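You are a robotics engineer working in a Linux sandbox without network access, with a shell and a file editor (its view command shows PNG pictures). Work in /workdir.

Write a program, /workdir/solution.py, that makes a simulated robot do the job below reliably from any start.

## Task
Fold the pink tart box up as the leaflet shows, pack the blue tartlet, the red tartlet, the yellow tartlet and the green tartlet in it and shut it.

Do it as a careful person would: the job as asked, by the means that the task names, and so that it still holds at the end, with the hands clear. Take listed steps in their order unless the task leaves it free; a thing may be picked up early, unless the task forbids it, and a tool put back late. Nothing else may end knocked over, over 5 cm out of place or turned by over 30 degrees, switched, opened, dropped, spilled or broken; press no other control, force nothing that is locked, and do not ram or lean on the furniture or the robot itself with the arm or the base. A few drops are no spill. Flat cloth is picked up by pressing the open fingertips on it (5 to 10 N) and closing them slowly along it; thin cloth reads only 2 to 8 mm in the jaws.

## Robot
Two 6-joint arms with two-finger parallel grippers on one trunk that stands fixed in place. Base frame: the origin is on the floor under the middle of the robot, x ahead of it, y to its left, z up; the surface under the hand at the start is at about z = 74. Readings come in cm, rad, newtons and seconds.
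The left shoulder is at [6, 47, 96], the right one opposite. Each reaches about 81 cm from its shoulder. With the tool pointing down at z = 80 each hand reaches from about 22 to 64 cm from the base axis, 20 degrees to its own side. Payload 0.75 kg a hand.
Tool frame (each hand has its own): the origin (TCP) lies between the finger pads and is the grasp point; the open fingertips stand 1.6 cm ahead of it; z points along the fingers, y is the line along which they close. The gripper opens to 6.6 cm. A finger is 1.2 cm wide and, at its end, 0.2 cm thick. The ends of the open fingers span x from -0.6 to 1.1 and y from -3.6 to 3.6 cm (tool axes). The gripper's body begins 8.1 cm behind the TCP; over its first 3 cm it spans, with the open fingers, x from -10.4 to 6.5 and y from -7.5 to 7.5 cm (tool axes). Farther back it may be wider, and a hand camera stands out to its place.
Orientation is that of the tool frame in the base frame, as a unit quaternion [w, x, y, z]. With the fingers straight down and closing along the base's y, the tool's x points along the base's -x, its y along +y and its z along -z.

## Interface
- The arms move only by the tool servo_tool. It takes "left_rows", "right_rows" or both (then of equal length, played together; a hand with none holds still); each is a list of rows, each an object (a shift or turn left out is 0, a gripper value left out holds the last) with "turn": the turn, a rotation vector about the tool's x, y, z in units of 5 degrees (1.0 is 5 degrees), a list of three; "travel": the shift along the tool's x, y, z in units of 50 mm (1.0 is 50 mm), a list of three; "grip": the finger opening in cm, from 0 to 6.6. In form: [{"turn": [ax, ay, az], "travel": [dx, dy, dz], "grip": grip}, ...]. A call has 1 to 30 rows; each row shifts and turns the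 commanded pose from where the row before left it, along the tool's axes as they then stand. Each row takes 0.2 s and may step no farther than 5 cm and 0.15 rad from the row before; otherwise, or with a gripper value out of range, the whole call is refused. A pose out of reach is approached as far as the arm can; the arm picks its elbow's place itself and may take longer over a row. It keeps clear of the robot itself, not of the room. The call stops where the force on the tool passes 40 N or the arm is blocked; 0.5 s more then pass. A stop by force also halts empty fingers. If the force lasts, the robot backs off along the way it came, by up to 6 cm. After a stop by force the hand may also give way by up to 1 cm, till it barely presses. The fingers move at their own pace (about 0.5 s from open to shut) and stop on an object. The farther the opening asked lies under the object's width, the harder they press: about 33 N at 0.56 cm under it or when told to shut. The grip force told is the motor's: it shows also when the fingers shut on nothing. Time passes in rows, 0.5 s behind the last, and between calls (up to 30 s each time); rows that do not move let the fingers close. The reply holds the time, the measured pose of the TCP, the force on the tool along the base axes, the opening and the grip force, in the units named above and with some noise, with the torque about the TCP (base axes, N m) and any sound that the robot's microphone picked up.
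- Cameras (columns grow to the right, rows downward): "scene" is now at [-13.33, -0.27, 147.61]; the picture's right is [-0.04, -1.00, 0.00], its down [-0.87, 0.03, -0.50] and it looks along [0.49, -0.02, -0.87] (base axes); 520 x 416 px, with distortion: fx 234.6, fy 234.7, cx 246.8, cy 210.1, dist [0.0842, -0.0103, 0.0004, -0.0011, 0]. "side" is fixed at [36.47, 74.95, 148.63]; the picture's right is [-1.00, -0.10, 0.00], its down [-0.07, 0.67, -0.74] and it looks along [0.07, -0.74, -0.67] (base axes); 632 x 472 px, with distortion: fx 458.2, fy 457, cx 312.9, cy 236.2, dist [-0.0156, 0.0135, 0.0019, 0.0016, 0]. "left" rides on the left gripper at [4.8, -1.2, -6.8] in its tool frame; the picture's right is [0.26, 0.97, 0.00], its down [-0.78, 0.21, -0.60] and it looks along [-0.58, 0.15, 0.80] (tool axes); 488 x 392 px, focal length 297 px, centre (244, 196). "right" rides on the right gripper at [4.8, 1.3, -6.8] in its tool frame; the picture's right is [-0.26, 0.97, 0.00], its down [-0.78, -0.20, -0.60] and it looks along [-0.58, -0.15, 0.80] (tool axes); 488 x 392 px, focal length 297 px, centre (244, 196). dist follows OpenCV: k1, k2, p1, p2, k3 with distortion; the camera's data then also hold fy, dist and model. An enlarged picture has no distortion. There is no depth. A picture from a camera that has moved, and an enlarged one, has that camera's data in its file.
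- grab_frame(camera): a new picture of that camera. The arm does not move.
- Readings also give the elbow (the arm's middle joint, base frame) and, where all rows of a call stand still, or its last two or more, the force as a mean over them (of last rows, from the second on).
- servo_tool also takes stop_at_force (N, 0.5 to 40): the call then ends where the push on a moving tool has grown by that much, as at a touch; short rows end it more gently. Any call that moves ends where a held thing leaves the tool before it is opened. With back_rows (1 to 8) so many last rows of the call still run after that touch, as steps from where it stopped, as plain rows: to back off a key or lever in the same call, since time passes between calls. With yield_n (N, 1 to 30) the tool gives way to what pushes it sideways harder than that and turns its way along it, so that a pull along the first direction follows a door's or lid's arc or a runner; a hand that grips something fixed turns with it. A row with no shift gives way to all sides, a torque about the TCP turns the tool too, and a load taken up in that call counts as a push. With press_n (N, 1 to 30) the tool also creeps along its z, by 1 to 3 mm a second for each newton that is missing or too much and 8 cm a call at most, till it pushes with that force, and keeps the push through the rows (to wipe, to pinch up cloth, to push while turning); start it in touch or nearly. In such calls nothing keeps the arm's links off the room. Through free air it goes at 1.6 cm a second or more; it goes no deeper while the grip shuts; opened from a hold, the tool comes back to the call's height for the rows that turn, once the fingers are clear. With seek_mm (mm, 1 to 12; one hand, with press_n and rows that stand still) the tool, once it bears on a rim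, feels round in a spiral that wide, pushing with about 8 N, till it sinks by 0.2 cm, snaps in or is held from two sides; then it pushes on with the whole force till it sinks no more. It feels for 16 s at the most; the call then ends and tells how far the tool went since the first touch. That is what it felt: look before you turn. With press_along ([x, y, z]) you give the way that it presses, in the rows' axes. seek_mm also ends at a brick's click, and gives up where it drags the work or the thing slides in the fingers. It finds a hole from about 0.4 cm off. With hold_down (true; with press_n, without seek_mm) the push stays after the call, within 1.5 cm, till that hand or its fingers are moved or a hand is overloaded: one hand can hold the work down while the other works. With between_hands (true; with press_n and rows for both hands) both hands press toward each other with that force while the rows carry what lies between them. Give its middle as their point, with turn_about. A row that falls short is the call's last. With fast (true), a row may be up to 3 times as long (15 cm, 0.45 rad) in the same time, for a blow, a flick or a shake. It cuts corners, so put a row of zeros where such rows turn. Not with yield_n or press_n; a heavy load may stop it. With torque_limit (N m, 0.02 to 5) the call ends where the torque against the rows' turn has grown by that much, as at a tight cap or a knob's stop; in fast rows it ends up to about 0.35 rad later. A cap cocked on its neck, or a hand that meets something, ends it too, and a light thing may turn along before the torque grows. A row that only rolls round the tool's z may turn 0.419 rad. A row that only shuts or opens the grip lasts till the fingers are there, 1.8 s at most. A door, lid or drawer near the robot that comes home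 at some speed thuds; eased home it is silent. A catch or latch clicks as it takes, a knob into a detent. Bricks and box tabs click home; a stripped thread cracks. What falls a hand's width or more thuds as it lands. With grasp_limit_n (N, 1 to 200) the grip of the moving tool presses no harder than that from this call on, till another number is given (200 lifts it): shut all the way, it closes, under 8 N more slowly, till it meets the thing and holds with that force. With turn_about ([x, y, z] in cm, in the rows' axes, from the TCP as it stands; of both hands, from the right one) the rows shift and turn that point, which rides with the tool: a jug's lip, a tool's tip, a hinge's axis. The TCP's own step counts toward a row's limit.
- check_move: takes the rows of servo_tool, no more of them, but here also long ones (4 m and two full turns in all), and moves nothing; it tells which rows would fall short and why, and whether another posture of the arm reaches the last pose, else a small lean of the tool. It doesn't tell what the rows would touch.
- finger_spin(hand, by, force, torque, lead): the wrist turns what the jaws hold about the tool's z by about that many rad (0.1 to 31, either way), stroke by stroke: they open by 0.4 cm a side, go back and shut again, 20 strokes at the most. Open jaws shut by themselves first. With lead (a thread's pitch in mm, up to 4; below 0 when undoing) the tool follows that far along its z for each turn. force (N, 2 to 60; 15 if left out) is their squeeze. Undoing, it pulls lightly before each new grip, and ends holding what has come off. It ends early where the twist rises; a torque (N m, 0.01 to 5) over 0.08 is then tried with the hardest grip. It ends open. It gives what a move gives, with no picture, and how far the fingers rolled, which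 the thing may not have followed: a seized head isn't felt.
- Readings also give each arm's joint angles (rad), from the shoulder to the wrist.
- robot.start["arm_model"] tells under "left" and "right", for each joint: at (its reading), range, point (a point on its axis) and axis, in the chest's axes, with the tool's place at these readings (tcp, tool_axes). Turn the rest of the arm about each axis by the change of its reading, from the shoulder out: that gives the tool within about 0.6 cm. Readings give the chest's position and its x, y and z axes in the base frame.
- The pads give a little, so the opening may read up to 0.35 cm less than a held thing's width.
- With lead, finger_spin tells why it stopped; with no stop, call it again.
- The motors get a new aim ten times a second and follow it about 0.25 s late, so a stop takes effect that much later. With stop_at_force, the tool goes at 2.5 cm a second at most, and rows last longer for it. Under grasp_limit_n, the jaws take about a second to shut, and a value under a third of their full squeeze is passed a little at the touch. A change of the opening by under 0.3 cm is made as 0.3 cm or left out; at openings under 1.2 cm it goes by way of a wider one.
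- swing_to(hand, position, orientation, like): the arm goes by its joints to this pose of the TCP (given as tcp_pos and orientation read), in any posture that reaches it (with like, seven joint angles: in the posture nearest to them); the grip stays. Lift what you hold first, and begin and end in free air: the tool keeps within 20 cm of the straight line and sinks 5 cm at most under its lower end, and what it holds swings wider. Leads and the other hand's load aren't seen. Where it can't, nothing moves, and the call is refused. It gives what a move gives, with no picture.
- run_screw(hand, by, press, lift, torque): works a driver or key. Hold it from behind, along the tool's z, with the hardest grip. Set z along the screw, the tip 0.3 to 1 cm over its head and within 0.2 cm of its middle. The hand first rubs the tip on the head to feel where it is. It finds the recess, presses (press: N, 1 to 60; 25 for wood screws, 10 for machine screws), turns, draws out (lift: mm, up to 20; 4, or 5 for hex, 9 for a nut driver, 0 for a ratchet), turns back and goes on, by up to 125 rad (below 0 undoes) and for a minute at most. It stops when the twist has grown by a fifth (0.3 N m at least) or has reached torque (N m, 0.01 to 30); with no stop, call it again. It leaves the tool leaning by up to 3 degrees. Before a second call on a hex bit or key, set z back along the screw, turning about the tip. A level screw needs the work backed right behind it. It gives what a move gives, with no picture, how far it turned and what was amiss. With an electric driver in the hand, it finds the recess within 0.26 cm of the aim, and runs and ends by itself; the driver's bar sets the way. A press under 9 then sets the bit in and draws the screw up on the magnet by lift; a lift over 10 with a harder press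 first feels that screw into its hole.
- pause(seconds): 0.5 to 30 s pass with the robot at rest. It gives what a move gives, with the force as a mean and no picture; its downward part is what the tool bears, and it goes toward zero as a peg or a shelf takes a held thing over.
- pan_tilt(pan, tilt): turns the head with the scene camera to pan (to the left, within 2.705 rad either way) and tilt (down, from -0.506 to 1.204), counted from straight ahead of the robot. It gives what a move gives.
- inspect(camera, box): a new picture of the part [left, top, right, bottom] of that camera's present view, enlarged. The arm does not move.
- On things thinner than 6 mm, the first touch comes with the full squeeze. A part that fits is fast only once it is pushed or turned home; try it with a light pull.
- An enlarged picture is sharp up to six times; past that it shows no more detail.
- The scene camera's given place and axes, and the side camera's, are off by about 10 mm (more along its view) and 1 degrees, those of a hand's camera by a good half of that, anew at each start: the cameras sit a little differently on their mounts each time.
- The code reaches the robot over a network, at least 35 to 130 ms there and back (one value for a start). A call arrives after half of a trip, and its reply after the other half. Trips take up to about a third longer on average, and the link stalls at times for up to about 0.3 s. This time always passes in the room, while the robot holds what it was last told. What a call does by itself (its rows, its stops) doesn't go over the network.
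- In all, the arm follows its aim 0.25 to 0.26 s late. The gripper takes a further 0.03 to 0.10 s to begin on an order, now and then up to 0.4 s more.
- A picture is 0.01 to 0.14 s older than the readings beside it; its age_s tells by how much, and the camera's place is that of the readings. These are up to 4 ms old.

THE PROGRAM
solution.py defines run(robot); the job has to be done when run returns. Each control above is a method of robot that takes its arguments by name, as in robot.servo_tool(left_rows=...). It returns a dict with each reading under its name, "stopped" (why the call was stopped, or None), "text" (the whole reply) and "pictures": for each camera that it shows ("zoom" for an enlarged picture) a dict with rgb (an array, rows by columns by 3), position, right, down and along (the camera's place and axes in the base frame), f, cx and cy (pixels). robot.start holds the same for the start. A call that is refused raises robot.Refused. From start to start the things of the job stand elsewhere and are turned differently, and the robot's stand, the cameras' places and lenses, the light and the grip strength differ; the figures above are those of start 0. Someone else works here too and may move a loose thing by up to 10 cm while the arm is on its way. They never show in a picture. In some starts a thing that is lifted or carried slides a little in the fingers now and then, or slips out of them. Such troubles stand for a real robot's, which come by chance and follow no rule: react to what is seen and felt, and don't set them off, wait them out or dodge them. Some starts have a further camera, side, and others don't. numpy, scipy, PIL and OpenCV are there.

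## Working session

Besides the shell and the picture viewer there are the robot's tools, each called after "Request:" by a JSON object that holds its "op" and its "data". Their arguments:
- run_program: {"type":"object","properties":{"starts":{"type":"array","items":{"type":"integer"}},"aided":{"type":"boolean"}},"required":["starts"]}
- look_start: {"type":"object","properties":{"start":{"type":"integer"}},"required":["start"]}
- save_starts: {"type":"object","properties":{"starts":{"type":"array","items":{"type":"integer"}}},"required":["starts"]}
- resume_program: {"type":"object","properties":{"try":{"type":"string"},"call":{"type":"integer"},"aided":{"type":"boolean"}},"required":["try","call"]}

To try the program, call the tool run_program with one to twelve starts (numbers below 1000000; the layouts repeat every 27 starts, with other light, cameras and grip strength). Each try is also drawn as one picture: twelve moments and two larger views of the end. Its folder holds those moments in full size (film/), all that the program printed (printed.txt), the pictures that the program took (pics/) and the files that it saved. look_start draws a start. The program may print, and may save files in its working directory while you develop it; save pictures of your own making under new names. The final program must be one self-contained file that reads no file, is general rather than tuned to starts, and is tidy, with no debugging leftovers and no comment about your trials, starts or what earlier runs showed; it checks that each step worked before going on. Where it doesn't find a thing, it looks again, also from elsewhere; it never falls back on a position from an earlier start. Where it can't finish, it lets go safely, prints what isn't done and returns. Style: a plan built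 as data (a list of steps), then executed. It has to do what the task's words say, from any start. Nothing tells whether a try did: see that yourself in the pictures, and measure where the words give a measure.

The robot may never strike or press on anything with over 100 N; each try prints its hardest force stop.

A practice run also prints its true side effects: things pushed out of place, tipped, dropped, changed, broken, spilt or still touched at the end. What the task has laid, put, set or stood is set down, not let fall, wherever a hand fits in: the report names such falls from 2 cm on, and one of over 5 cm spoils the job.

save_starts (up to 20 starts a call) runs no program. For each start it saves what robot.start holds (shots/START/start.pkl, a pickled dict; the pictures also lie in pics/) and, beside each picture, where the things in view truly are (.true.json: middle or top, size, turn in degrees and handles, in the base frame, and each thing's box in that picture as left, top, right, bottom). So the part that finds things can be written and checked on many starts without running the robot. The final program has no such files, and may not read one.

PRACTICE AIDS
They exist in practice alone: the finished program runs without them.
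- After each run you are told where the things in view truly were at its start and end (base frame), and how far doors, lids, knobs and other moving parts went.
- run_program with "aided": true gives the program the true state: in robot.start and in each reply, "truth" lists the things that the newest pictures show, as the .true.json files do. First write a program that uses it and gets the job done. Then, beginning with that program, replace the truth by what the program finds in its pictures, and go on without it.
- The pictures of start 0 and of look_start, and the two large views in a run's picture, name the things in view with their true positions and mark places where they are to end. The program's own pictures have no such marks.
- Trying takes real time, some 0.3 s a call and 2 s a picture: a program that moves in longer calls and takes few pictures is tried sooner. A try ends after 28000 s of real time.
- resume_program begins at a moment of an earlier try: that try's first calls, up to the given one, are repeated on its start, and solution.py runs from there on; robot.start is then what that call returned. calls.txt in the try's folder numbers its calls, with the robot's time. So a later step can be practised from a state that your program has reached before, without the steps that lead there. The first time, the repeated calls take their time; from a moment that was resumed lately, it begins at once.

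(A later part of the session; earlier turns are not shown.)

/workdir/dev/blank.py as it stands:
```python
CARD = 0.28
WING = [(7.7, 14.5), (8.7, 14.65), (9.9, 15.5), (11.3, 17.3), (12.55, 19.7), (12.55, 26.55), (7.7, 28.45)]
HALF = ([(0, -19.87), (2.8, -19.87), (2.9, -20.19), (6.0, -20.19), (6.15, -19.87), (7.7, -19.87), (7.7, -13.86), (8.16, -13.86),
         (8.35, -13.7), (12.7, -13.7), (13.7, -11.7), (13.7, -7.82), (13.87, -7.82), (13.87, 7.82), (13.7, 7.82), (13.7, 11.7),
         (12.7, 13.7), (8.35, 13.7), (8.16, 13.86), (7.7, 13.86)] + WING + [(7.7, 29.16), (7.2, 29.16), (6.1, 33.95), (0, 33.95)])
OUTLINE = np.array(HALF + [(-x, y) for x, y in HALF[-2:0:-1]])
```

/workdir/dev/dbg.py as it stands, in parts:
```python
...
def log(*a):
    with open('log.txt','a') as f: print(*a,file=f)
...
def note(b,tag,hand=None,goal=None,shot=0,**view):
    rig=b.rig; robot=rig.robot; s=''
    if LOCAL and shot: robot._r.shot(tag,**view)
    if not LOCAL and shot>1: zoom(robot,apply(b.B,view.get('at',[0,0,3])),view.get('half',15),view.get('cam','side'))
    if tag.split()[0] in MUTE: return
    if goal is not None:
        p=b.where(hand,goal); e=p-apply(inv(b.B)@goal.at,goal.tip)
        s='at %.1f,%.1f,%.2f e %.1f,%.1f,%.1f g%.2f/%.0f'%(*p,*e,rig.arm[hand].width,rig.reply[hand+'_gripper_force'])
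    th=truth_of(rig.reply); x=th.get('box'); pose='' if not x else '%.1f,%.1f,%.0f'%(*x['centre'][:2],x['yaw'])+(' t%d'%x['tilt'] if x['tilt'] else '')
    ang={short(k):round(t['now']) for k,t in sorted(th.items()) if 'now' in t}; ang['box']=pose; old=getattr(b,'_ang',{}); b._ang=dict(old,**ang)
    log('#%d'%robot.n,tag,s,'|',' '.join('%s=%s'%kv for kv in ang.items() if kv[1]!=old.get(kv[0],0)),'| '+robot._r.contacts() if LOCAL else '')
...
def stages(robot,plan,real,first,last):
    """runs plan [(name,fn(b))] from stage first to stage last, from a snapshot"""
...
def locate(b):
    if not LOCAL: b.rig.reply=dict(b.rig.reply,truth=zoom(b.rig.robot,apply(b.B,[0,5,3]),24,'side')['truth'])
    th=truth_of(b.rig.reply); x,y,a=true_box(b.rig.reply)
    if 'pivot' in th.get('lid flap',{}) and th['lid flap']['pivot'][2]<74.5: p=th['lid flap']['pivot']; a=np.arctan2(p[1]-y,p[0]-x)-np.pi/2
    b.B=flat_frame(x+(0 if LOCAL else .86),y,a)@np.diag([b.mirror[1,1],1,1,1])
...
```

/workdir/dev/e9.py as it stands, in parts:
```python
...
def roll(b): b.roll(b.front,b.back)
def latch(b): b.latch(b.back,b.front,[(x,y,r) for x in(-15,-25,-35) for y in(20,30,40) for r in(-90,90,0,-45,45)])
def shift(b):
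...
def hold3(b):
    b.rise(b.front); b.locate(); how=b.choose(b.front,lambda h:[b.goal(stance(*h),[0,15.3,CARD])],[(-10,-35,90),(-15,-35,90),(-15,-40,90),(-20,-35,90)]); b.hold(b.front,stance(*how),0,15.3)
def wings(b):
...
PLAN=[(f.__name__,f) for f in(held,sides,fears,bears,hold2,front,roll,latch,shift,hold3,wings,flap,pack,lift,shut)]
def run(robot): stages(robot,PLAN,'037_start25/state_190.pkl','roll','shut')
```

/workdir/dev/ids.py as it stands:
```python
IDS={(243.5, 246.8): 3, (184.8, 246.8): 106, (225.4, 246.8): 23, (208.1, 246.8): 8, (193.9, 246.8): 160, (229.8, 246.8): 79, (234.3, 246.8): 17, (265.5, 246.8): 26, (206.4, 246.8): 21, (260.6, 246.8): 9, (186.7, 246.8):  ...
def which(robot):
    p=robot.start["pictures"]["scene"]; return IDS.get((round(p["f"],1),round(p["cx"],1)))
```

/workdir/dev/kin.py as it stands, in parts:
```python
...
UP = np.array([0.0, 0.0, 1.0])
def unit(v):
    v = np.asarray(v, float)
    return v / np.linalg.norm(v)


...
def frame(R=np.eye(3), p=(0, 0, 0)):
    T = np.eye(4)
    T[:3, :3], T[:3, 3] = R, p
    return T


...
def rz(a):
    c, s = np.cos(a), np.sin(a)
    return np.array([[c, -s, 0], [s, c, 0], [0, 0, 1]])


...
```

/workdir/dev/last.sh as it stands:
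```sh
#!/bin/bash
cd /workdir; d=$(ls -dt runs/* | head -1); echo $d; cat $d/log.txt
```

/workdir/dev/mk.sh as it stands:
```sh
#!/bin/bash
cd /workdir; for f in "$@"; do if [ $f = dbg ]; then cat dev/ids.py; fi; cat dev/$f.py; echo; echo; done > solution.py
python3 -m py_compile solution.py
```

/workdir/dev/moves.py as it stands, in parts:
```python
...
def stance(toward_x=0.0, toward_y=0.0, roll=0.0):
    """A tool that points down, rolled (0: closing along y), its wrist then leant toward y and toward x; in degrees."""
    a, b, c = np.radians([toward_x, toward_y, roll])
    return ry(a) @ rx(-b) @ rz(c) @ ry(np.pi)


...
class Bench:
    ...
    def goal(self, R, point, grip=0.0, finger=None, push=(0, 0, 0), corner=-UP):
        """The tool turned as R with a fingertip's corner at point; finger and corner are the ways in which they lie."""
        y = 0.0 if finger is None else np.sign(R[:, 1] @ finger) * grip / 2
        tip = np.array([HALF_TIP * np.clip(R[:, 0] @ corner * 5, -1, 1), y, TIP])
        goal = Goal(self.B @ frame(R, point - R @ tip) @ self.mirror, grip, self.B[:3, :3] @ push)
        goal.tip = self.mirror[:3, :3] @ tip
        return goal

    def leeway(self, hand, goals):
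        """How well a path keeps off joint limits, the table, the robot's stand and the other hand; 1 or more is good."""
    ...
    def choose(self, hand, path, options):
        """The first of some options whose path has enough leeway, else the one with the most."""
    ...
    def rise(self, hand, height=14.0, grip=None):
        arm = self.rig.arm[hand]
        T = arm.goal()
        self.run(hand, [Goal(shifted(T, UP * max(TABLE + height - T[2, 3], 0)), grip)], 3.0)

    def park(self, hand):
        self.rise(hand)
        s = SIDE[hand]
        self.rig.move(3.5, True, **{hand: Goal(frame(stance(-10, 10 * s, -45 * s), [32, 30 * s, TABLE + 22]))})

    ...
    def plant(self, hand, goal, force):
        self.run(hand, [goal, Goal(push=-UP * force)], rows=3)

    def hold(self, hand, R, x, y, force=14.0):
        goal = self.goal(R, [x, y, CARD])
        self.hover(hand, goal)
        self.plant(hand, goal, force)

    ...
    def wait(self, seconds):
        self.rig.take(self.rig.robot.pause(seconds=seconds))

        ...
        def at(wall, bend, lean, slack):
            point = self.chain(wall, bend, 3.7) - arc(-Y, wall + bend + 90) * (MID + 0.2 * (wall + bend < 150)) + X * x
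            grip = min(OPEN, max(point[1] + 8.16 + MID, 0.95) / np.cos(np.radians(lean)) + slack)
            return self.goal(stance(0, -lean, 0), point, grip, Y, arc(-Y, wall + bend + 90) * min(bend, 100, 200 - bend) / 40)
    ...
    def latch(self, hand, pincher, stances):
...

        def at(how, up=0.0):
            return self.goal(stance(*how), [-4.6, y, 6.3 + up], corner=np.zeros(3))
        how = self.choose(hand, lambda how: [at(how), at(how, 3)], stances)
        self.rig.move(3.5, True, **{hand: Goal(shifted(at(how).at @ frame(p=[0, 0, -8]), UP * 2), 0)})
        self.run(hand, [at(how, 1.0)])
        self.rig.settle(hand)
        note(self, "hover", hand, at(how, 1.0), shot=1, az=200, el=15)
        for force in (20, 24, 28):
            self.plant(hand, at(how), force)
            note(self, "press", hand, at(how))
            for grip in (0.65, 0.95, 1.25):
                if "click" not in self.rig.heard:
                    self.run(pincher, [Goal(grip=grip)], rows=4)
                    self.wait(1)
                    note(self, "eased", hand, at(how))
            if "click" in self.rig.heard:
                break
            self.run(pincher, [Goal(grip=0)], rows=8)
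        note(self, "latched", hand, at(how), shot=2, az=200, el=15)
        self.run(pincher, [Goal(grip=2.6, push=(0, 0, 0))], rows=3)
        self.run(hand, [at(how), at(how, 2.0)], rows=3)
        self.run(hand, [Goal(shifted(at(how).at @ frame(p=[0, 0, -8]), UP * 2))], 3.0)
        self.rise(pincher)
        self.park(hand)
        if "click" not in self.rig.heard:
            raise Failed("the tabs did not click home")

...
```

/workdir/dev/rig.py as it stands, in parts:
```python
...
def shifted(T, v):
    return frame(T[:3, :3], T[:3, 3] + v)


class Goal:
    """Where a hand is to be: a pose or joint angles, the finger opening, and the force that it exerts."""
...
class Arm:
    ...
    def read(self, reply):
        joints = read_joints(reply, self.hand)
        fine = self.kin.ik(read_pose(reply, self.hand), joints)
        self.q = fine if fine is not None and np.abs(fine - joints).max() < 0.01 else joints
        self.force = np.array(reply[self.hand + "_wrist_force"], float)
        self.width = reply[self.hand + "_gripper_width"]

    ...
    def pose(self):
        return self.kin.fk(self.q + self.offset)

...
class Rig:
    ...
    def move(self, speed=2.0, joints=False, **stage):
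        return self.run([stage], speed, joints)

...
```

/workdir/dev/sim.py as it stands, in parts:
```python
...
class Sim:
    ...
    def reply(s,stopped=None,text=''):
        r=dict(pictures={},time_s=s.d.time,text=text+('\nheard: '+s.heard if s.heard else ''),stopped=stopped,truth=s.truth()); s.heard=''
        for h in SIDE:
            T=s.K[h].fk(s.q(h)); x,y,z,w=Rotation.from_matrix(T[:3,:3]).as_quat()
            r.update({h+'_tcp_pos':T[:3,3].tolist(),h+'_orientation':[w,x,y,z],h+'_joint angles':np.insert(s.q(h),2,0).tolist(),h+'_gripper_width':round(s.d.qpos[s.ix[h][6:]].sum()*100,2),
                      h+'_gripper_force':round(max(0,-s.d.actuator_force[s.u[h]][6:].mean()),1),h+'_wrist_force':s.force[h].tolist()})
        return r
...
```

```bash
cd /workdir; python3 - <<'E'
s=open('dev/e9.py').read()
s=s.replace("b.goal(stance(*h),[0,15.3,CARD])],[(-10,-35,90),(-15,-35,90),(-15,-40,90),(-20,-35,90)]); b.hold(b.front,stance(*how),0,15.3)","b.goal(stance(*h),[-2.5,15.5,CARD])],[(-30,-20,45),(-30,-25,45),(-35,-20,45)]); b.hold(b.front,stance(*how),-2.5,15.5)")
open('dev/e9.py','w').write(s)
E
dev/mk.sh kin blank rig calib moves dbg e9; BOX="(39.5,-4,0)" K=0.005 MUTE=insist,planted,pinched,pried,up,set,behind,wall,over,down,nip,hover,press,taken FROM=hold3 python3 dev/sim.py 25 | cut -c1-260
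```

```text
#151 choose (-30, -25, 45) [ 1.8  1.2 12.4 15.7  8.5  1.1  9. ]  | lbe=90 rbe=91 box=40.0,-2.2,-0 | Rfp-box:3 Rfm-box:7
#154 == hold3  |  | Rfp-lid:15
#154 choose (0, 25, 90) [ 0.4  2.4  3.7  9.6  3.8  1.6 25.8]  |  | 
#172 free  | rlw=95 | Rfp-lid:15 Lfm-table:13 Lfp-lid:13 Lfm-rlw:9 Lfp-rlw:10
#172 choose (0, 25, 90) [0.9 3.4 8.4 9.2 1.3 1.6 7.3]  |  | 
#189 free  | llw=94 | Rfp-lid:15 Lfp-table:16 Lfm-lid:12 Lfp-llw:9 Lfm-llw:10 !Lfp~Rmount:0.0 !Lcam~Rmount:0.5
#189 == wings  |  | 
#189 choose (10, 0, 0) [ 3.3  2.2 13.3 14.6  1.8  1.9 30.3]  |  | 
#206 free  | lf=87 box=40.0,-2.3,-0 | Rfp-lid:17 Lfp-blue:6 Lfp-table:21 Lfm-lf:13 Lfp-lf:11 Lfm-lid:2
#206 == flap  |  | 
#210 pack blue 1.0 0.9 lean -26 -17 60  | lbe=89 rbe=90 box=39.9,-2.7,-0 | Rfp-lid:14
#219 put at -3.2,-2.7,1.49 e -0.0,0.0,-0.0 g5.40/4 | rbe=91 | Lfp-blue:4 Lfm-blue:4
#223 pack red 1.0 0.7 lean 18 -65 -39  |  | Lfp-blue:4 Lfm-blue:4
#231 put at 3.1,-2.7,1.54 e -0.1,-0.0,0.1 g5.40/4 | lbe=90 | Lfp-red:5 Lfm-red:4 box-red:3
#235 pack yellow 1.0 0.9 lean -26 14 -62  |  | Lfp-red:4 Lfm-red:4 box-red:1
#244 put at -3.2,3.3,1.51 e -0.0,-0.0,0.0 g5.40/4 |  | Rfp-yellow:4 Rfm-yellow:4 box-yellow:1
#248 pack green 1.0 0.3 lean 10 8 52  |  | Rfp-yellow:4 Rfm-yellow:4
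#256 put at 3.1,3.4,1.58 e -0.0,0.1,0.1 g5.40/4 |  | box-yellow:2 Rfp-green:4 Rfm-green:4 Rfp-yellow:1
{'blue': array([-3.2 , -2.61]), 'red': array([ 3.  , -2.69]), 'yellow': array([-3.21,  3.19]), 'green': array([3.09, 3.41])}
#260 == pack  |  | Rfp-yellow:2 Rfp-green:4 Rfm-green:4 box-yellow:2 box-green:1
#260 choose 0 [ 2.2  0.8  3.9  3.   4.4  1.1 13.2]  |  | 
#266 lifted at -8.0,14.4,11.00 e -0.4,0.1,-0.2 g0.28/4 | bw=42 llw=91 lid=10 box=39.8,-2.8,1 | blue-box:1 box-yellow:1 box-green:1 Rfp-llw:5 Rfm-llw:5
#266 choose 0 [ 3.5  3.6  6.5  2.8  5.2  1.7 25.9]  |  | 
#269 under at 0.2,15.5,6.61 e 0.2,0.1,0.1 g0.00/0 | bw=41 lid=11 box=39.8,-2.8,0 | Rfp-llw:5 Rfm-llw:5
#272 == lift  | bw=39 llw=94 lid=8 box=39.9,-2.8,0 | Rfp-llw:5 Rfm-llw:5 blue-box:1 Lfm-lid:1
#276 stop at -0.1,-8.9,0.07 e -0.1,0.1,0.1 g6.60/0 | bw=40 box=40.0,-2.5,0 | Lfm-lid:1 blue-box:1 box-red:1 box-yellow:1 box-green:1 Lfp-lid:1 Rfm-fw:2 Rfp-fw:3 Rfp-table:5 Rfm-table:5
#276 choose 0 [ 2.2  2.4  6.5  2.8  6.7  1.7 25.5]  |  | 
#277 lid 65 18 at 0.1,11.3,9.26 e 0.1,0.1,0.0 g0.00/0 | bw=65 lid=19 box=39.9,-2.5,0 | Rfp-table:6 Rfm-table:5 Lfp-lid:1 Lfm-lid:1
#278 lid 90 26 at 0.1,6.5,9.49 e 0.1,0.0,-0.0 g0.00/0 | bw=88 lid=32 | Rfp-table:6 Rfm-table:5 Lfp-lid:1 Rfp-fw:1
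#279 lid 91 48 at 0.1,5.0,8.54 e 0.1,0.1,-0.2 g-0.00/0 | bw=91 lfe=91 llw=95 ls=92 lid=52 rfe=91 rs=92 box=40.1,-2.6,-0 | Rfp-table:6 Rfm-table:8 Lfp-lid:4 Rfp-fw:3 box-green:1 bw-lbe:3 llw-ls:10 rlw-rs:10 bw-rbe:3 Lfm-lid:5 Rfm-fw:5
#280 lid 91 58 at -0.1,1.3,9.93 e -0.1,0.0,-0.1 g-0.00/0 | lfe=90 lid=60 rfe=90 | Rfp-table:5 Rfm-table:5 Lfm-lid:2 Rfm-fw:1 bw-lbe:1 bw-rbe:1 Lfp-lid:1 llw-ls:1 rlw-rs:1
#281 guide at -0.1,-5.8,11.10 e -0.1,0.1,-0.0 g5.00/0 | bw=87 llw=94 lid=65 lf=98 | Rfp-table:3 Rfm-table:4 Lfp-lid:1 Rfm-fw:1 Rfm-lf:1
#282 entered at -0.0,-6.6,6.79 e -0.0,0.0,-0.0 g4.99/0 | bw=90 lid=78 lf=111 | Lfp-lid:3 Rfm-lf:2 Lfm-lid:1 Rfm-wt:2
#285 pressed at -0.0,0.2,5.63 e -0.0,0.1,-0.2 g-0.00/0 | bw=89 lbe=89 lid=94 lf=87 | Lfp-lid:6 Lfm-lid:5 Rfm-wt:2 Rfm-lf:2 llw-ls:1 rlw-rs:1 rbe-rlw:1 lbe-lid:4 lid-rbe:4 box-lf:5
#287 released  | bw=85 llw=95 lid=62 rbe=90 | Lfp-lid:5 Lfm-lid:4 box-lf:4 lbe-lid:2 rlw-rs:1 lid-rbe:2 rbe-rlw:1
#290 == shut  | lid=61 | rbe-rlw:1
== sim 25 time 673 calls 140 pics 0 real 45
```

Request:
{"op": "resume_program", "data": {"try": "037_start25", "call": 190, "aided": true}}

```text
start 25: the program ran to its end; ended at 428 s after 21 calls; force stops 1, the hardest at 40 N; side effects: tartbox front is still touched; tartbox inner is still touched; picture: runs/039_start25/film.png
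truly, at the start (base frame, cm): pink tart box middle [37.1, -6.0, 74.1], turned 5.0 degrees; blue tartlet middle [40.7, 36.2, 75.4], turned -72.0 degrees; pink tart box inside top [37.1, -5.8, 74.3], turned 5.0 degrees; red tartlet middle [49.4, 30.6, 75.4], turned 43.0 degrees; yellow tartlet middle [31.8, -40.3, 75.4], turned 9.0 degrees; green tartlet middle [42.1, -41.3, 75.4], turned -137.0 degrees; pink tart box back wall middle [36.1, 5.0, 74.1], turned to -0.0 degrees (shut 90.0, open 0.0); pink tart box lid middle [35.2, 15.5, 74.1], turned to 0.0 degrees (shut 90.0, open 0.0); pink tart box left back ear middle [25.2, 3.8, 74.1], turned to 0.0 degrees (shut 90.0, open 0.0); pink tart box right back ear middle [47.1, 5.7, 74.1], turned to 0.0 degrees (shut 90.0, open 0.0); pink tart box left lid wing middle [25.3, 15.0, 74.1], turned to 0.0 degrees (shut 90.0, open 0.0); pink tart box right lid wing middle [45.1, 16.7, 74.1], turned to 0.0 degrees (shut 90.0, open 0.0); pink tart box left side middle [26.1, -6.9, 74.1], turned to -0.0 degrees (shut 90.0, open 0.0); pink tart box left front ear middle [27.1, -17.6, 74.1], turned to -0.0 degrees (shut 90.0, open 0.0); pink tart box front wall middle [38.0, -17.0, 74.1], turned to -0.0 degrees (shut 90.0, open 0.0); pink tart box wall top middle [38.3, -20.1, 74.1], turned to -0.0 degrees (shut 90.0, open 0.0)
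truly, at the end (base frame, cm): pink tart box middle [38.8, -6.0, 74.2], turned 4.0 degrees; pink tart box inside top [38.8, -5.8, 74.3], turned 4.0 degrees; red tartlet middle [49.4, 30.6, 75.4], turned 43.0 degrees; yellow tartlet middle [31.8, -40.3, 75.4], turned 9.0 degrees; green tartlet middle [42.1, -41.3, 75.4], turned -137.0 degrees; pink tart box right front ear middle [44.5, -13.5, 77.0], turned to 90.0 degrees (shut 90.0, open 0.0); pink tart box left front ear middle [34.1, -14.2, 77.0], turned to 90.0 degrees (shut 90.0, open 0.0); pink tart box inner wall middle [39.3, -13.5, 77.4], turned to 119.2 degrees (shut 90.0, open 0.0); pink tart box front wall middle [39.3, -14.1, 77.0], turned to 90.4 degrees (shut 90.0, open 0.0); pink tart box wall top middle [39.3, -13.8, 80.0], turned to 60.4 degrees (shut 90.0, open 0.0); pink tart box left side middle [30.7, -6.6, 77.0], turned to 90.3 degrees (shut 90.0, open 0.0); pink tart box right side middle [46.9, -5.4, 77.0], turned to 90.3 degrees (shut 90.0, open 0.0); pink tart box left back ear middle [33.1, 1.5, 77.0], turned to 89.4 degrees (shut 90.0, open 0.0); pink tart box right back ear middle [43.4, 2.1, 77.0], turned to 90.2 degrees (shut 90.0, open 0.0); pink tart box back wall middle [38.0, 5.0, 74.2], turned to 0.0 degrees (shut 90.0, open 0.0); pink tart box lid middle [37.3, 15.5, 74.2], turned to -0.0 degrees (shut 90.0, open 0.0)
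truly, parts that move: pink tart box back wall turns from 90 (shut) to 0 (open) degrees: -0 at the start, -0 to 0.3 on the way, 0 at the end; pink tart box lid turns from 90 (shut) to 0 (open) degrees: 0 at the start, -0.3 to 0 on the way, -0 at the end; pink tart box left back ear turns from 90 (shut) to 0 (open) degrees: 0 at the start, -44.3 to 151.1 on the way, 89.4 at the end; pink tart box right back ear turns from 90 (shut) to 0 (open) degrees: 0 at the start, -30.7 to 152.2 on the way, 90.2 at the end; pink tart box left lid wing turns from 90 (shut) to 0 (open) degrees: 0 at the start, 0 to 0.1 on the way, 0 at the end; pink tart box right lid wing turns from 90 (shut) to 0 (open) degrees: 0 at the start, 0 to 0.1 on the way, 0.1 at the end; pink tart box left side turns from 90 (shut) to 0 (open) degrees: -0 at the start, -0 to 150.8 on the way, 90.3 at the end; pink tart box left front ear turns from 90 (shut) to 0 (open) degrees: -0 at the start, -44.4 to 156.4 on the way, 90 at the end
```

```bash
cd /workdir; dev/last.sh | cut -c1-250
```

```text
runs/039_start25
#191 choose 0 [ 2.7  2.7 10.2 16.9  1.8  2.5 31.7]  |  
#192 behind at 3.5,-16.9,5.13 e 0.0,0.0,-0.0 g5.12/0 |  
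#193 wall at 3.4,-6.1,9.42 e -0.1,0.1,0.0 g5.60/0 | fw=82 iw=49 wt=5 
#195 over at 3.7,-5.0,4.47 e 0.2,-0.3,0.1 g4.54/0 | fw=84 iw=114 lfe=89 ls=87 rfe=89 rs=87 wt=9 
#199 down at 3.8,-6.8,2.85 e 0.3,-0.3,0.2 g2.21/5 | fw=90 iw=138 lfe=90 ls=90 rfe=90 rs=90 wt=14 box=38.7,-6.1,4 
#201 nip at 3.9,-8.2,2.61 e 0.4,-0.4,0.3 g1.22/32 | fw=91 iw=129 wt=42 box=38.8,-6.1,4 
#202 == roll  |  
snapshot 202
#203 choose (-35, 30, 0) [ 1.8  1.6 11.3  8.8  0.7  1.9  8.1]  | iw=128 wt=45 box=38.8,-6.0,4 
#208 hover at -4.5,-7.4,7.22 e 0.1,0.2,-0.1 g0.00/24 | fw=90 iw=121 lbe=89 wt=59 
#209 press at -4.4,-7.4,6.47 e 0.2,0.3,0.2 g0.00/23 | iw=120 wt=60 
   #210 servo_tool ['stopped in row 2 (left hand): the force on the tool passed its limit at 40 N (the readings are from after the stop); the commanded pose is now the measured one']
FAILED latch the right hand was stopped
#211 latch  | iw=119 
```

```bash
cd /workdir; python3 - <<'E'
s=open('dev/dbg.py').read()
s=s.replace("""g%.2f/%.0f'%(*p,*e,rig.arm[hand].width,rig.reply[hand+'_gripper_force'])""","""g%.2f/%.0f'%(*p,*e,rig.arm[hand].width,rig.reply[hand+'_gripper_force'])+' P%.0f F%.0f,%.0f,%.0f'%(np.linalg.norm(rig.arm[hand].push),*rig.arm[hand].force)""")
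open('dev/dbg.py','w').write(s)
s=open('dev/moves.py').read()
a=s.index("        for force in (20, 24, 28):"); b=s.index('        note(self, "latched"')
s=s[:a]+'''        self.plant(hand, at(how), 8)
        note(self, "planted", hand, at(how))
        self.run(pincher, [Goal(grip=0)], rows=3, grasp_limit_n=6)
        for reading, grip in ((20, 0), (25, 0), (30, 0), (33, 0), (33, 0.95), (35, 0.95), (35, 1.25), (35, 0)):
            if "click" not in self.rig.heard:
                self.bear(hand, reading)
                self.run(pincher, [Goal(grip=grip)])
                self.wait(4)
                note(self, "eased %d %.1f %.2f" % (reading, grip, self.rig.arm[pincher].width), hand, at(how))
'''+s[b:]
s=s.replace('''    def hold(self, hand, R''','''    def bear(self, hand, reading):
        """Presses harder till the hand's force reading has come up to a value."""
        arm = self.rig.arm[hand]
        for _ in range(4):
            missing = reading - np.linalg.norm(arm.force)
            if missing > 1.2:
                self.run(hand, [Goal(push=arm.push - UP * min(missing / 1.7, 5))] * 4)

    def hold(self, hand, R''')
s=s.replace("self.run(pincher, [Goal(grip=2.6, push=(0, 0, 0))], rows=3)\n        self.run(hand, [at(how), at(how, 2.0)], rows=3)","self.run(pincher, [Goal(grip=2.6)] * 3)\n        self.run(hand, [at(how), at(how, 2.0)], rows=3)")
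s=s.replace("        self.rise(pincher)\n        self.park(hand)\n","        self.run(pincher, [Goal(shifted(self.rig.arm[pincher].pose(), UP * 7))], grasp_limit_n=200)\n        self.park(hand)\n")
open('dev/moves.py','w').write(s)
s=open('dev/e9.py').read()
s=s.replace("'037_start25/state_190.pkl','roll'","'039_start25/state_202.pkl','latch'")
open('dev/e9.py','w').write(s)
E
dev/mk.sh kin blank rig calib moves dbg e9; BOX="(39.5,-4,0)" K=0.005 FROM=latch TO=shift python3 dev/sim.py 25 | cut -c1-200
```

```text
#135 choose (-35, 30, 0) [ 1.1  2.  10.8  8.5  0.9  1.9  8. ]  |  | 
#137 hover at -4.7,-7.8,7.29 e -0.1,-0.0,-0.0 g-0.00/0 P0 F0,0,0 |  | Rfp-iw:32 Rfm-fw:34 fw-lfe:1 iw-lfe:10 fw-rfe:1 iw-rfe:10
#138 planted at -4.7,-7.8,6.36 e -0.1,-0.0,0.1 g-0.03/0 P8 F-0,1,9 | wt=91 | Rfp-iw:33 Rfm-fw:34 fw-lfe:1 iw-lfe:10 fw-rfe:1 iw-rfe:10 Lfp-wt:9
#139 latched at -4.7,-7.8,6.36 e -0.1,-0.0,0.1 g-0.03/0 P8 F-0,1,8 | ls=91 rs=92 wt=90 | Lfp-wt:9 Rfp-iw:6 Rfm-fw:6 iw-lfe:2 iw-rfe:2
#145 == latch  | ls=93 rs=93 | Lfp-wt:8 !Lfm~Rcam:0.0
#151 == shift  | lbe=91 rbe=92 box=40.1,-2.1,-0 | Rfp-box:8 Rfm-box:20
== sim 25 time 360 calls 16 pics 0 real 4
```

Request:
{"op": "resume_program", "data": {"try": "039_start25", "call": 202, "aided": true}}

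```text
start 25: the program ran to its end; ended at 501 s after 44 calls; force stops 0; side effects: tartbox front is still touched; tartbox inner is still touched; picture: runs/040_start25/film.png
truly, at the start (base frame, cm): pink tart box middle [37.1, -6.0, 74.1], turned 5.0 degrees; blue tartlet middle [40.7, 36.2, 75.4], turned -72.0 degrees; pink tart box inside top [37.1, -5.8, 74.3], turned 5.0 degrees; red tartlet middle [49.4, 30.6, 75.4], turned 43.0 degrees; yellow tartlet middle [31.8, -40.3, 75.4], turned 9.0 degrees; green tartlet middle [42.1, -41.3, 75.4], turned -137.0 degrees; pink tart box back wall middle [36.1, 5.0, 74.1], turned to -0.0 degrees (shut 90.0, open 0.0); pink tart box lid middle [35.2, 15.5, 74.1], turned to 0.0 degrees (shut 90.0, open 0.0); pink tart box left back ear middle [25.2, 3.8, 74.1], turned to 0.0 degrees (shut 90.0, open 0.0); pink tart box right back ear middle [47.1, 5.7, 74.1], turned to 0.0 degrees (shut 90.0, open 0.0); pink tart box left lid wing middle [25.3, 15.0, 74.1], turned to 0.0 degrees (shut 90.0, open 0.0); pink tart box right lid wing middle [45.1, 16.7, 74.1], turned to 0.0 degrees (shut 90.0, open 0.0); pink tart box left side middle [26.1, -6.9, 74.1], turned to -0.0 degrees (shut 90.0, open 0.0); pink tart box left front ear middle [27.1, -17.6, 74.1], turned to -0.0 degrees (shut 90.0, open 0.0); pink tart box front wall middle [38.0, -17.0, 74.1], turned to -0.0 degrees (shut 90.0, open 0.0); pink tart box wall top middle [38.3, -20.1, 74.1], turned to -0.0 degrees (shut 90.0, open 0.0)
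truly, at the end (base frame, cm): pink tart box middle [39.0, -7.1, 79.4], turned 3.0 degrees; blue tartlet middle [40.7, 36.2, 75.4], turned -72.0 degrees; pink tart box inside top [39.0, -6.9, 79.6], turned 3.0 degrees; red tartlet middle [49.4, 30.6, 75.4], turned 43.0 degrees; yellow tartlet middle [31.8, -40.3, 75.4], turned 9.0 degrees; green tartlet middle [42.1, -41.3, 75.4], turned -137.0 degrees; pink tart box right front ear middle [44.6, -14.0, 83.9], turned to 89.5 degrees (shut 90.0, open 0.0); pink tart box inner wall middle [39.2, -12.9, 84.2], turned to 103.3 degrees (shut 90.0, open 0.0); pink tart box front wall middle [39.4, -14.7, 83.8], turned to 88.4 degrees (shut 90.0, open 0.0); pink tart box wall top middle [39.2, -13.9, 86.7], turned to 51.8 degrees (shut 90.0, open 0.0); pink tart box right side middle [47.1, -6.1, 82.5], turned to 88.1 degrees (shut 90.0, open 0.0); pink tart box left front ear middle [34.2, -14.6, 83.5], turned to 89.6 degrees (shut 90.0, open 0.0); pink tart box left side middle [30.8, -7.1, 82.0], turned to 90.3 degrees (shut 90.0, open 0.0); pink tart box right back ear middle [43.8, 1.4, 81.1], turned to 90.1 degrees (shut 90.0, open 0.0); pink tart box left back ear middle [33.3, 0.8, 80.6], turned to 89.3 degrees (shut 90.0, open 0.0); pink tart box back wall middle [38.4, 3.7, 77.5], turned to 1.2 degrees (shut 90.0, open 0.0)
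truly, parts that move: pink tart box back wall turns from 90 (shut) to 0 (open) degrees: -0 at the start, -0.1 to 1.2 on the way, 1.2 at the end; pink tart box lid turns from 90 (shut) to 0 (open) degrees: 0 at the start, 0 to 0 on the way, 0 at the end; pink tart box left back ear turns from 90 (shut) to 0 (open) degrees: 0 at the start, 0 to 89.7 on the way, 89.3 at the end; pink tart box right back ear turns from 90 (shut) to 0 (open) degrees: 0 at the start, 0 to 90.4 on the way, 90.1 at the end; pink tart box left lid wing turns from 90 (shut) to 0 (open) degrees: 0 at the start, 0 to 0 on the way, 0 at the end; pink tart box right lid wing turns from 90 (shut) to 0 (open) degrees: 0 at the start, 0 to 0 on the way, 0 at the end; pink tart box left side turns from 90 (shut) to 0 (open) degrees: -0 at the start, -0 to 90.7 on the way, 90.3 at the end; pink tart box left front ear turns from 90 (shut) to 0 (open) degrees: -0 at the start, -0 to 92.4 on the way, 89.6 at the end
```

```bash
cd /workdir; dev/last.sh | cut -c1-200
```

```text
runs/040_start25
#203 choose (-35, 30, 0) [ 1.8  1.6 11.3  8.8  0.7  1.9  8.1]  | iw=128 wt=45 box=38.8,-6.0,4 
#208 hover at -4.6,-7.5,7.28 e 0.0,0.2,-0.0 g0.00/23 P0 F5,-12,-4 | fw=90 iw=120 lbe=89 wt=59 
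#209 planted at -4.4,-7.4,6.47 e 0.2,0.2,0.2 g0.00/24 P8 F-2,4,15 |  
#216 eased 20 0.0 0.90 at -4.8,-6.2,3.63 e -0.2,1.4,-2.7 g0.00/23 P18 F1,-3,16 | iw=108 ls=89 wt=72 box=38.7,-6.0,4 
#220 eased 25 0.0 0.90 at -4.8,-6.2,3.61 e -0.2,1.5,-2.7 g0.00/23 P24 F3,-9,26 | iw=109 ls=88 wt=71 box=38.7,-5.9,4 
#224 eased 30 0.0 0.90 at -4.8,-6.0,3.59 e -0.2,1.6,-2.7 g0.00/23 P28 F1,-5,29 | box=38.7,-5.8,4 
#228 eased 33 0.0 0.90 at -4.8,-5.9,3.58 e -0.2,1.7,-2.7 g0.00/24 P30 F3,-11,34 | iw=110 wt=70 
#230 eased 33 0.9 0.96 at -4.8,-5.9,3.58 e -0.2,1.7,-2.7 g0.00/23 P30 F1,-9,32 | iw=117 rs=88 wt=62 
#234 eased 35 0.9 0.96 at -4.8,-5.8,3.55 e -0.2,1.9,-2.8 g0.00/23 P33 F2,-9,37 | box=38.7,-5.7,4 
#236 eased 35 1.2 1.28 at -4.8,-5.7,3.54 e -0.2,1.9,-2.8 g0.00/23 P33 F1,-6,37 | iw=115 wt=60 box=38.7,-5.7,3 
#238 eased 35 0.0 0.83 at -4.8,-5.7,3.51 e -0.2,1.9,-2.8 g0.00/23 P33 F-0,-6,38 | iw=119 box=38.7,-5.7,4 
#239 latched at -4.8,-5.7,3.51 e -0.2,1.9,-2.8 g0.00/23 P33 F-0,-6,38 |  
FAILED latch the tabs did not click home
#246 latch  | bw=1 fw=88 iw=103 ls=90 wt=52 box=39.0,-7.1,3 t11 
```

```bash
cd /workdir; python3 - <<'E'
s=open('dev/moves.py').read()
s=s.replace('''            return self.goal(stance(*how), [-4.6, y, 6.3 + up], corner=np.zeros(3))
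        how = self.choose(hand, lambda how: [at(how), at(how, 3)], stances)
        self.rig.move(3.5, True, **{hand: Goal(shifted(at(how).at @ frame(p=[0, 0, -8]), UP * 2), 0)})
        self.run(hand, [at(how, 1.0)])
''','''            R = rz(np.radians(how[1])) @ stance(0, how[0], -90)
            flank = unit(R @ [-0.324, 0, 1])
            return self.goal(R, np.array([how[2], y, 6.3 + up]) + flank * 1.4)

        def away(how):
            return Goal(shifted(at(how, 5).at, self.B[:3, :3] @ [-3, 3, 0]), 0)
        how = self.choose(hand, lambda how: [at(how), at(how, 1.5), away(how)], stances)
        self.rig.move(3.5, True, **{hand: away(how)})
        self.run(hand, [at(how, 1.0)])
''').replace("        self.run(hand, [Goal(shifted(at(how).at @ frame(p=[0, 0, -8]), UP * 2))], 3.0)\n","        self.run(hand, [away(how)], 3.0)\n")
s=s.replace("at(how, 2.0)], rows=3)","at(how, 1.5)], rows=3)")
open('dev/moves.py','w').write(s)
s=open('dev/e9.py').read()
s=s.replace("[(x,y,r) for x in(-15,-25,-35) for y in(20,30,40) for r in(-90,90,0,-45,45)]","[(l,t,x) for l in(62,57,67) for t in(0,15,30) for x in(-4.5,-5.5)]")
open('dev/e9.py','w').write(s)
E
dev/mk.sh kin blank rig calib moves dbg e9; BOX="(39.5,-4,0)" K=0.005 FROM=latch TO=shift python3 dev/sim.py 25 | cut -c1-200
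```

```text
#135 choose (62, 30, -5.5) [0.7 2.5 0.8 0.7 0.9 1.9 4.9]  |  | 
#137 hover at -4.9,-9.0,7.07 e -0.1,-0.1,0.0 g-0.00/0 P0 F0,0,0 |  | Rfp-iw:32 Rfm-fw:34 fw-lfe:1 iw-lfe:10 fw-rfe:1 iw-rfe:10 !Lfp~Rcam:1.4
#138 planted at -4.9,-8.9,5.96 e -0.1,-0.0,-0.1 g-0.00/0 P8 F-0,-0,8 |  | Rfp-iw:33 Rfm-fw:33 fw-lfe:1 iw-lfe:10 fw-rfe:1 iw-rfe:10 Lfp-wt:8 !Lfp~Rcam:1.4
#139 latched at -4.9,-8.9,5.96 e -0.1,-0.0,-0.1 g-0.00/0 P8 F-0,-0,8 | ls=91 rs=92 | Lfp-wt:8 Rfp-iw:6 Rfm-fw:6 iw-lfe:2 iw-rfe:2 !Lfp~Rcam:1.5
#145 == latch  | ls=93 rs=93 | Lfp-wt:7 !Lfp~Rcam:1.5 !Lfp~Rrail:1.3 !Lfm~Rrail:1.4
#151 == shift  | lbe=91 rbe=93 box=40.1,-2.0,-0 | Rfp-box:10 Rfm-box:25
== sim 25 time 362 calls 16 pics 0 real 4
```

```bash
cd /workdir; cat > dev/e10.py <<'E'
import itertools
def test(b):
    b.locate(); log(b.B[:3,3])
    def at(how,up=0.0):
        R=rz(np.radians(how[1]))@stance(0,how[0],-90)
        return b.goal(R,np.array([how[2],-7.7,6.3+up])+unit(R@[-0.324,0,1])*1.4)
    for l in(40,45,50,55,60,70):
      for t in(-15,0,15,30,45):
        s=b.leeway(b.back,[at((l,t,-5.5)),at((l,t,-5.5),1.5)]); log(l,t,round(s,1),b.why if s>-9 else '')
PLAN=[('roll',None),('test',test)]
def run(robot): stages(robot,PLAN,'','test','test')
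E
dev/mk.sh kin blank rig calib moves dbg e10; BOX="(39.5,-4,0)" K=0.005 FROM=test python3 dev/sim.py 25 | cut -c1-260
```

```text
[39.5 -4.3 74. ]
40 -15 -1.7 [ 3.   1.2 11.4 11.7 -1.7  1.6 19.5]
40 0 -0.9 [ 2.   1.6 11.8 13.3 -0.9  1.6 16.5]
40 15 -0.6 [ 1.3  1.8 13.1 16.4 -0.6  1.6 14.4]
40 30 -0.7 [ 1.1  1.8 14.2 18.6 -0.7  2.9 12.4]
40 45 -0.7 [ 1.6  1.7 12.2 14.5 -0.7  2.9  9.9]
45 -15 -1.6 [ 2.8  1.4 10.6 10.7 -1.6  1.3 19.8]
45 0 -0.9 [ 1.7  1.8 10.6 11.9 -0.9  1.3 16.6]
45 15 -0.2 [ 0.8  2.  11.8 14.8 -0.2  1.3 14.1]
45 30 0.2 [ 0.5  2.  13.6 17.7  0.2  2.7 11. ]
45 45 0.2 [ 1.2  1.9 10.9 12.8  0.2  2.7  8.2]
50 -15 -1.6 [ 2.7  1.5  9.8  9.6 -1.6  1.  20.1]
50 0 -1.0 [ 1.5  1.9  9.3 10.  -1.   1.  16.6]
50 15 -0.0 [ 0.4  2.1  9.3 11.4 -0.   1.  13.4]
50 30 -9.0 
50 45 0.9 [ 1.   2.   9.1 10.4  0.9  2.5  6.7]
55 -15 -1.6 [ 2.6  1.6  8.9  8.5 -1.6  0.7 20. ]
55 0 -1.0 [ 1.5  2.   7.8  8.1 -1.   0.7 16.6]
55 15 0.2 [ 0.4  2.3  5.8  6.7  0.2  0.7 12.7]
55 30 -9.0 
55 45 1.0 [1.  2.2 7.1 7.7 1.  2.3 4.9]
60 -15 -1.8 [ 2.7  1.7  8.1  7.4 -1.8  0.4 18.3]
60 0 -0.9 [ 1.7  2.1  6.5  6.3 -0.9  0.4 16.2]
60 15 0.4 [ 0.7  2.4  3.5  3.7  0.4  0.4 12.3]
60 30 0.5 [0.5 2.4 1.1 1.  0.8 2.  7.7]
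60 45 1.1 [1.2 2.3 5.4 5.5 1.1 2.  2. ]
70 -15 -2.1 [ 3.1  1.8  6.7  5.7 -2.1 -0.3 19.4]
70 0 -0.7 [ 2.2  2.3  4.7  4.  -0.7 -0.3 16.5]
70 15 -0.3 [ 1.7  2.5  1.8  1.4  0.8 -0.3 10.6]
70 30 -9.0 
70 45 -1.8 [ 1.9  2.4  3.5  2.9  1.3  1.3 -1.8]
#135 == test  |  | 
== sim 25 time 328 calls 0 pics 0 real 0
```

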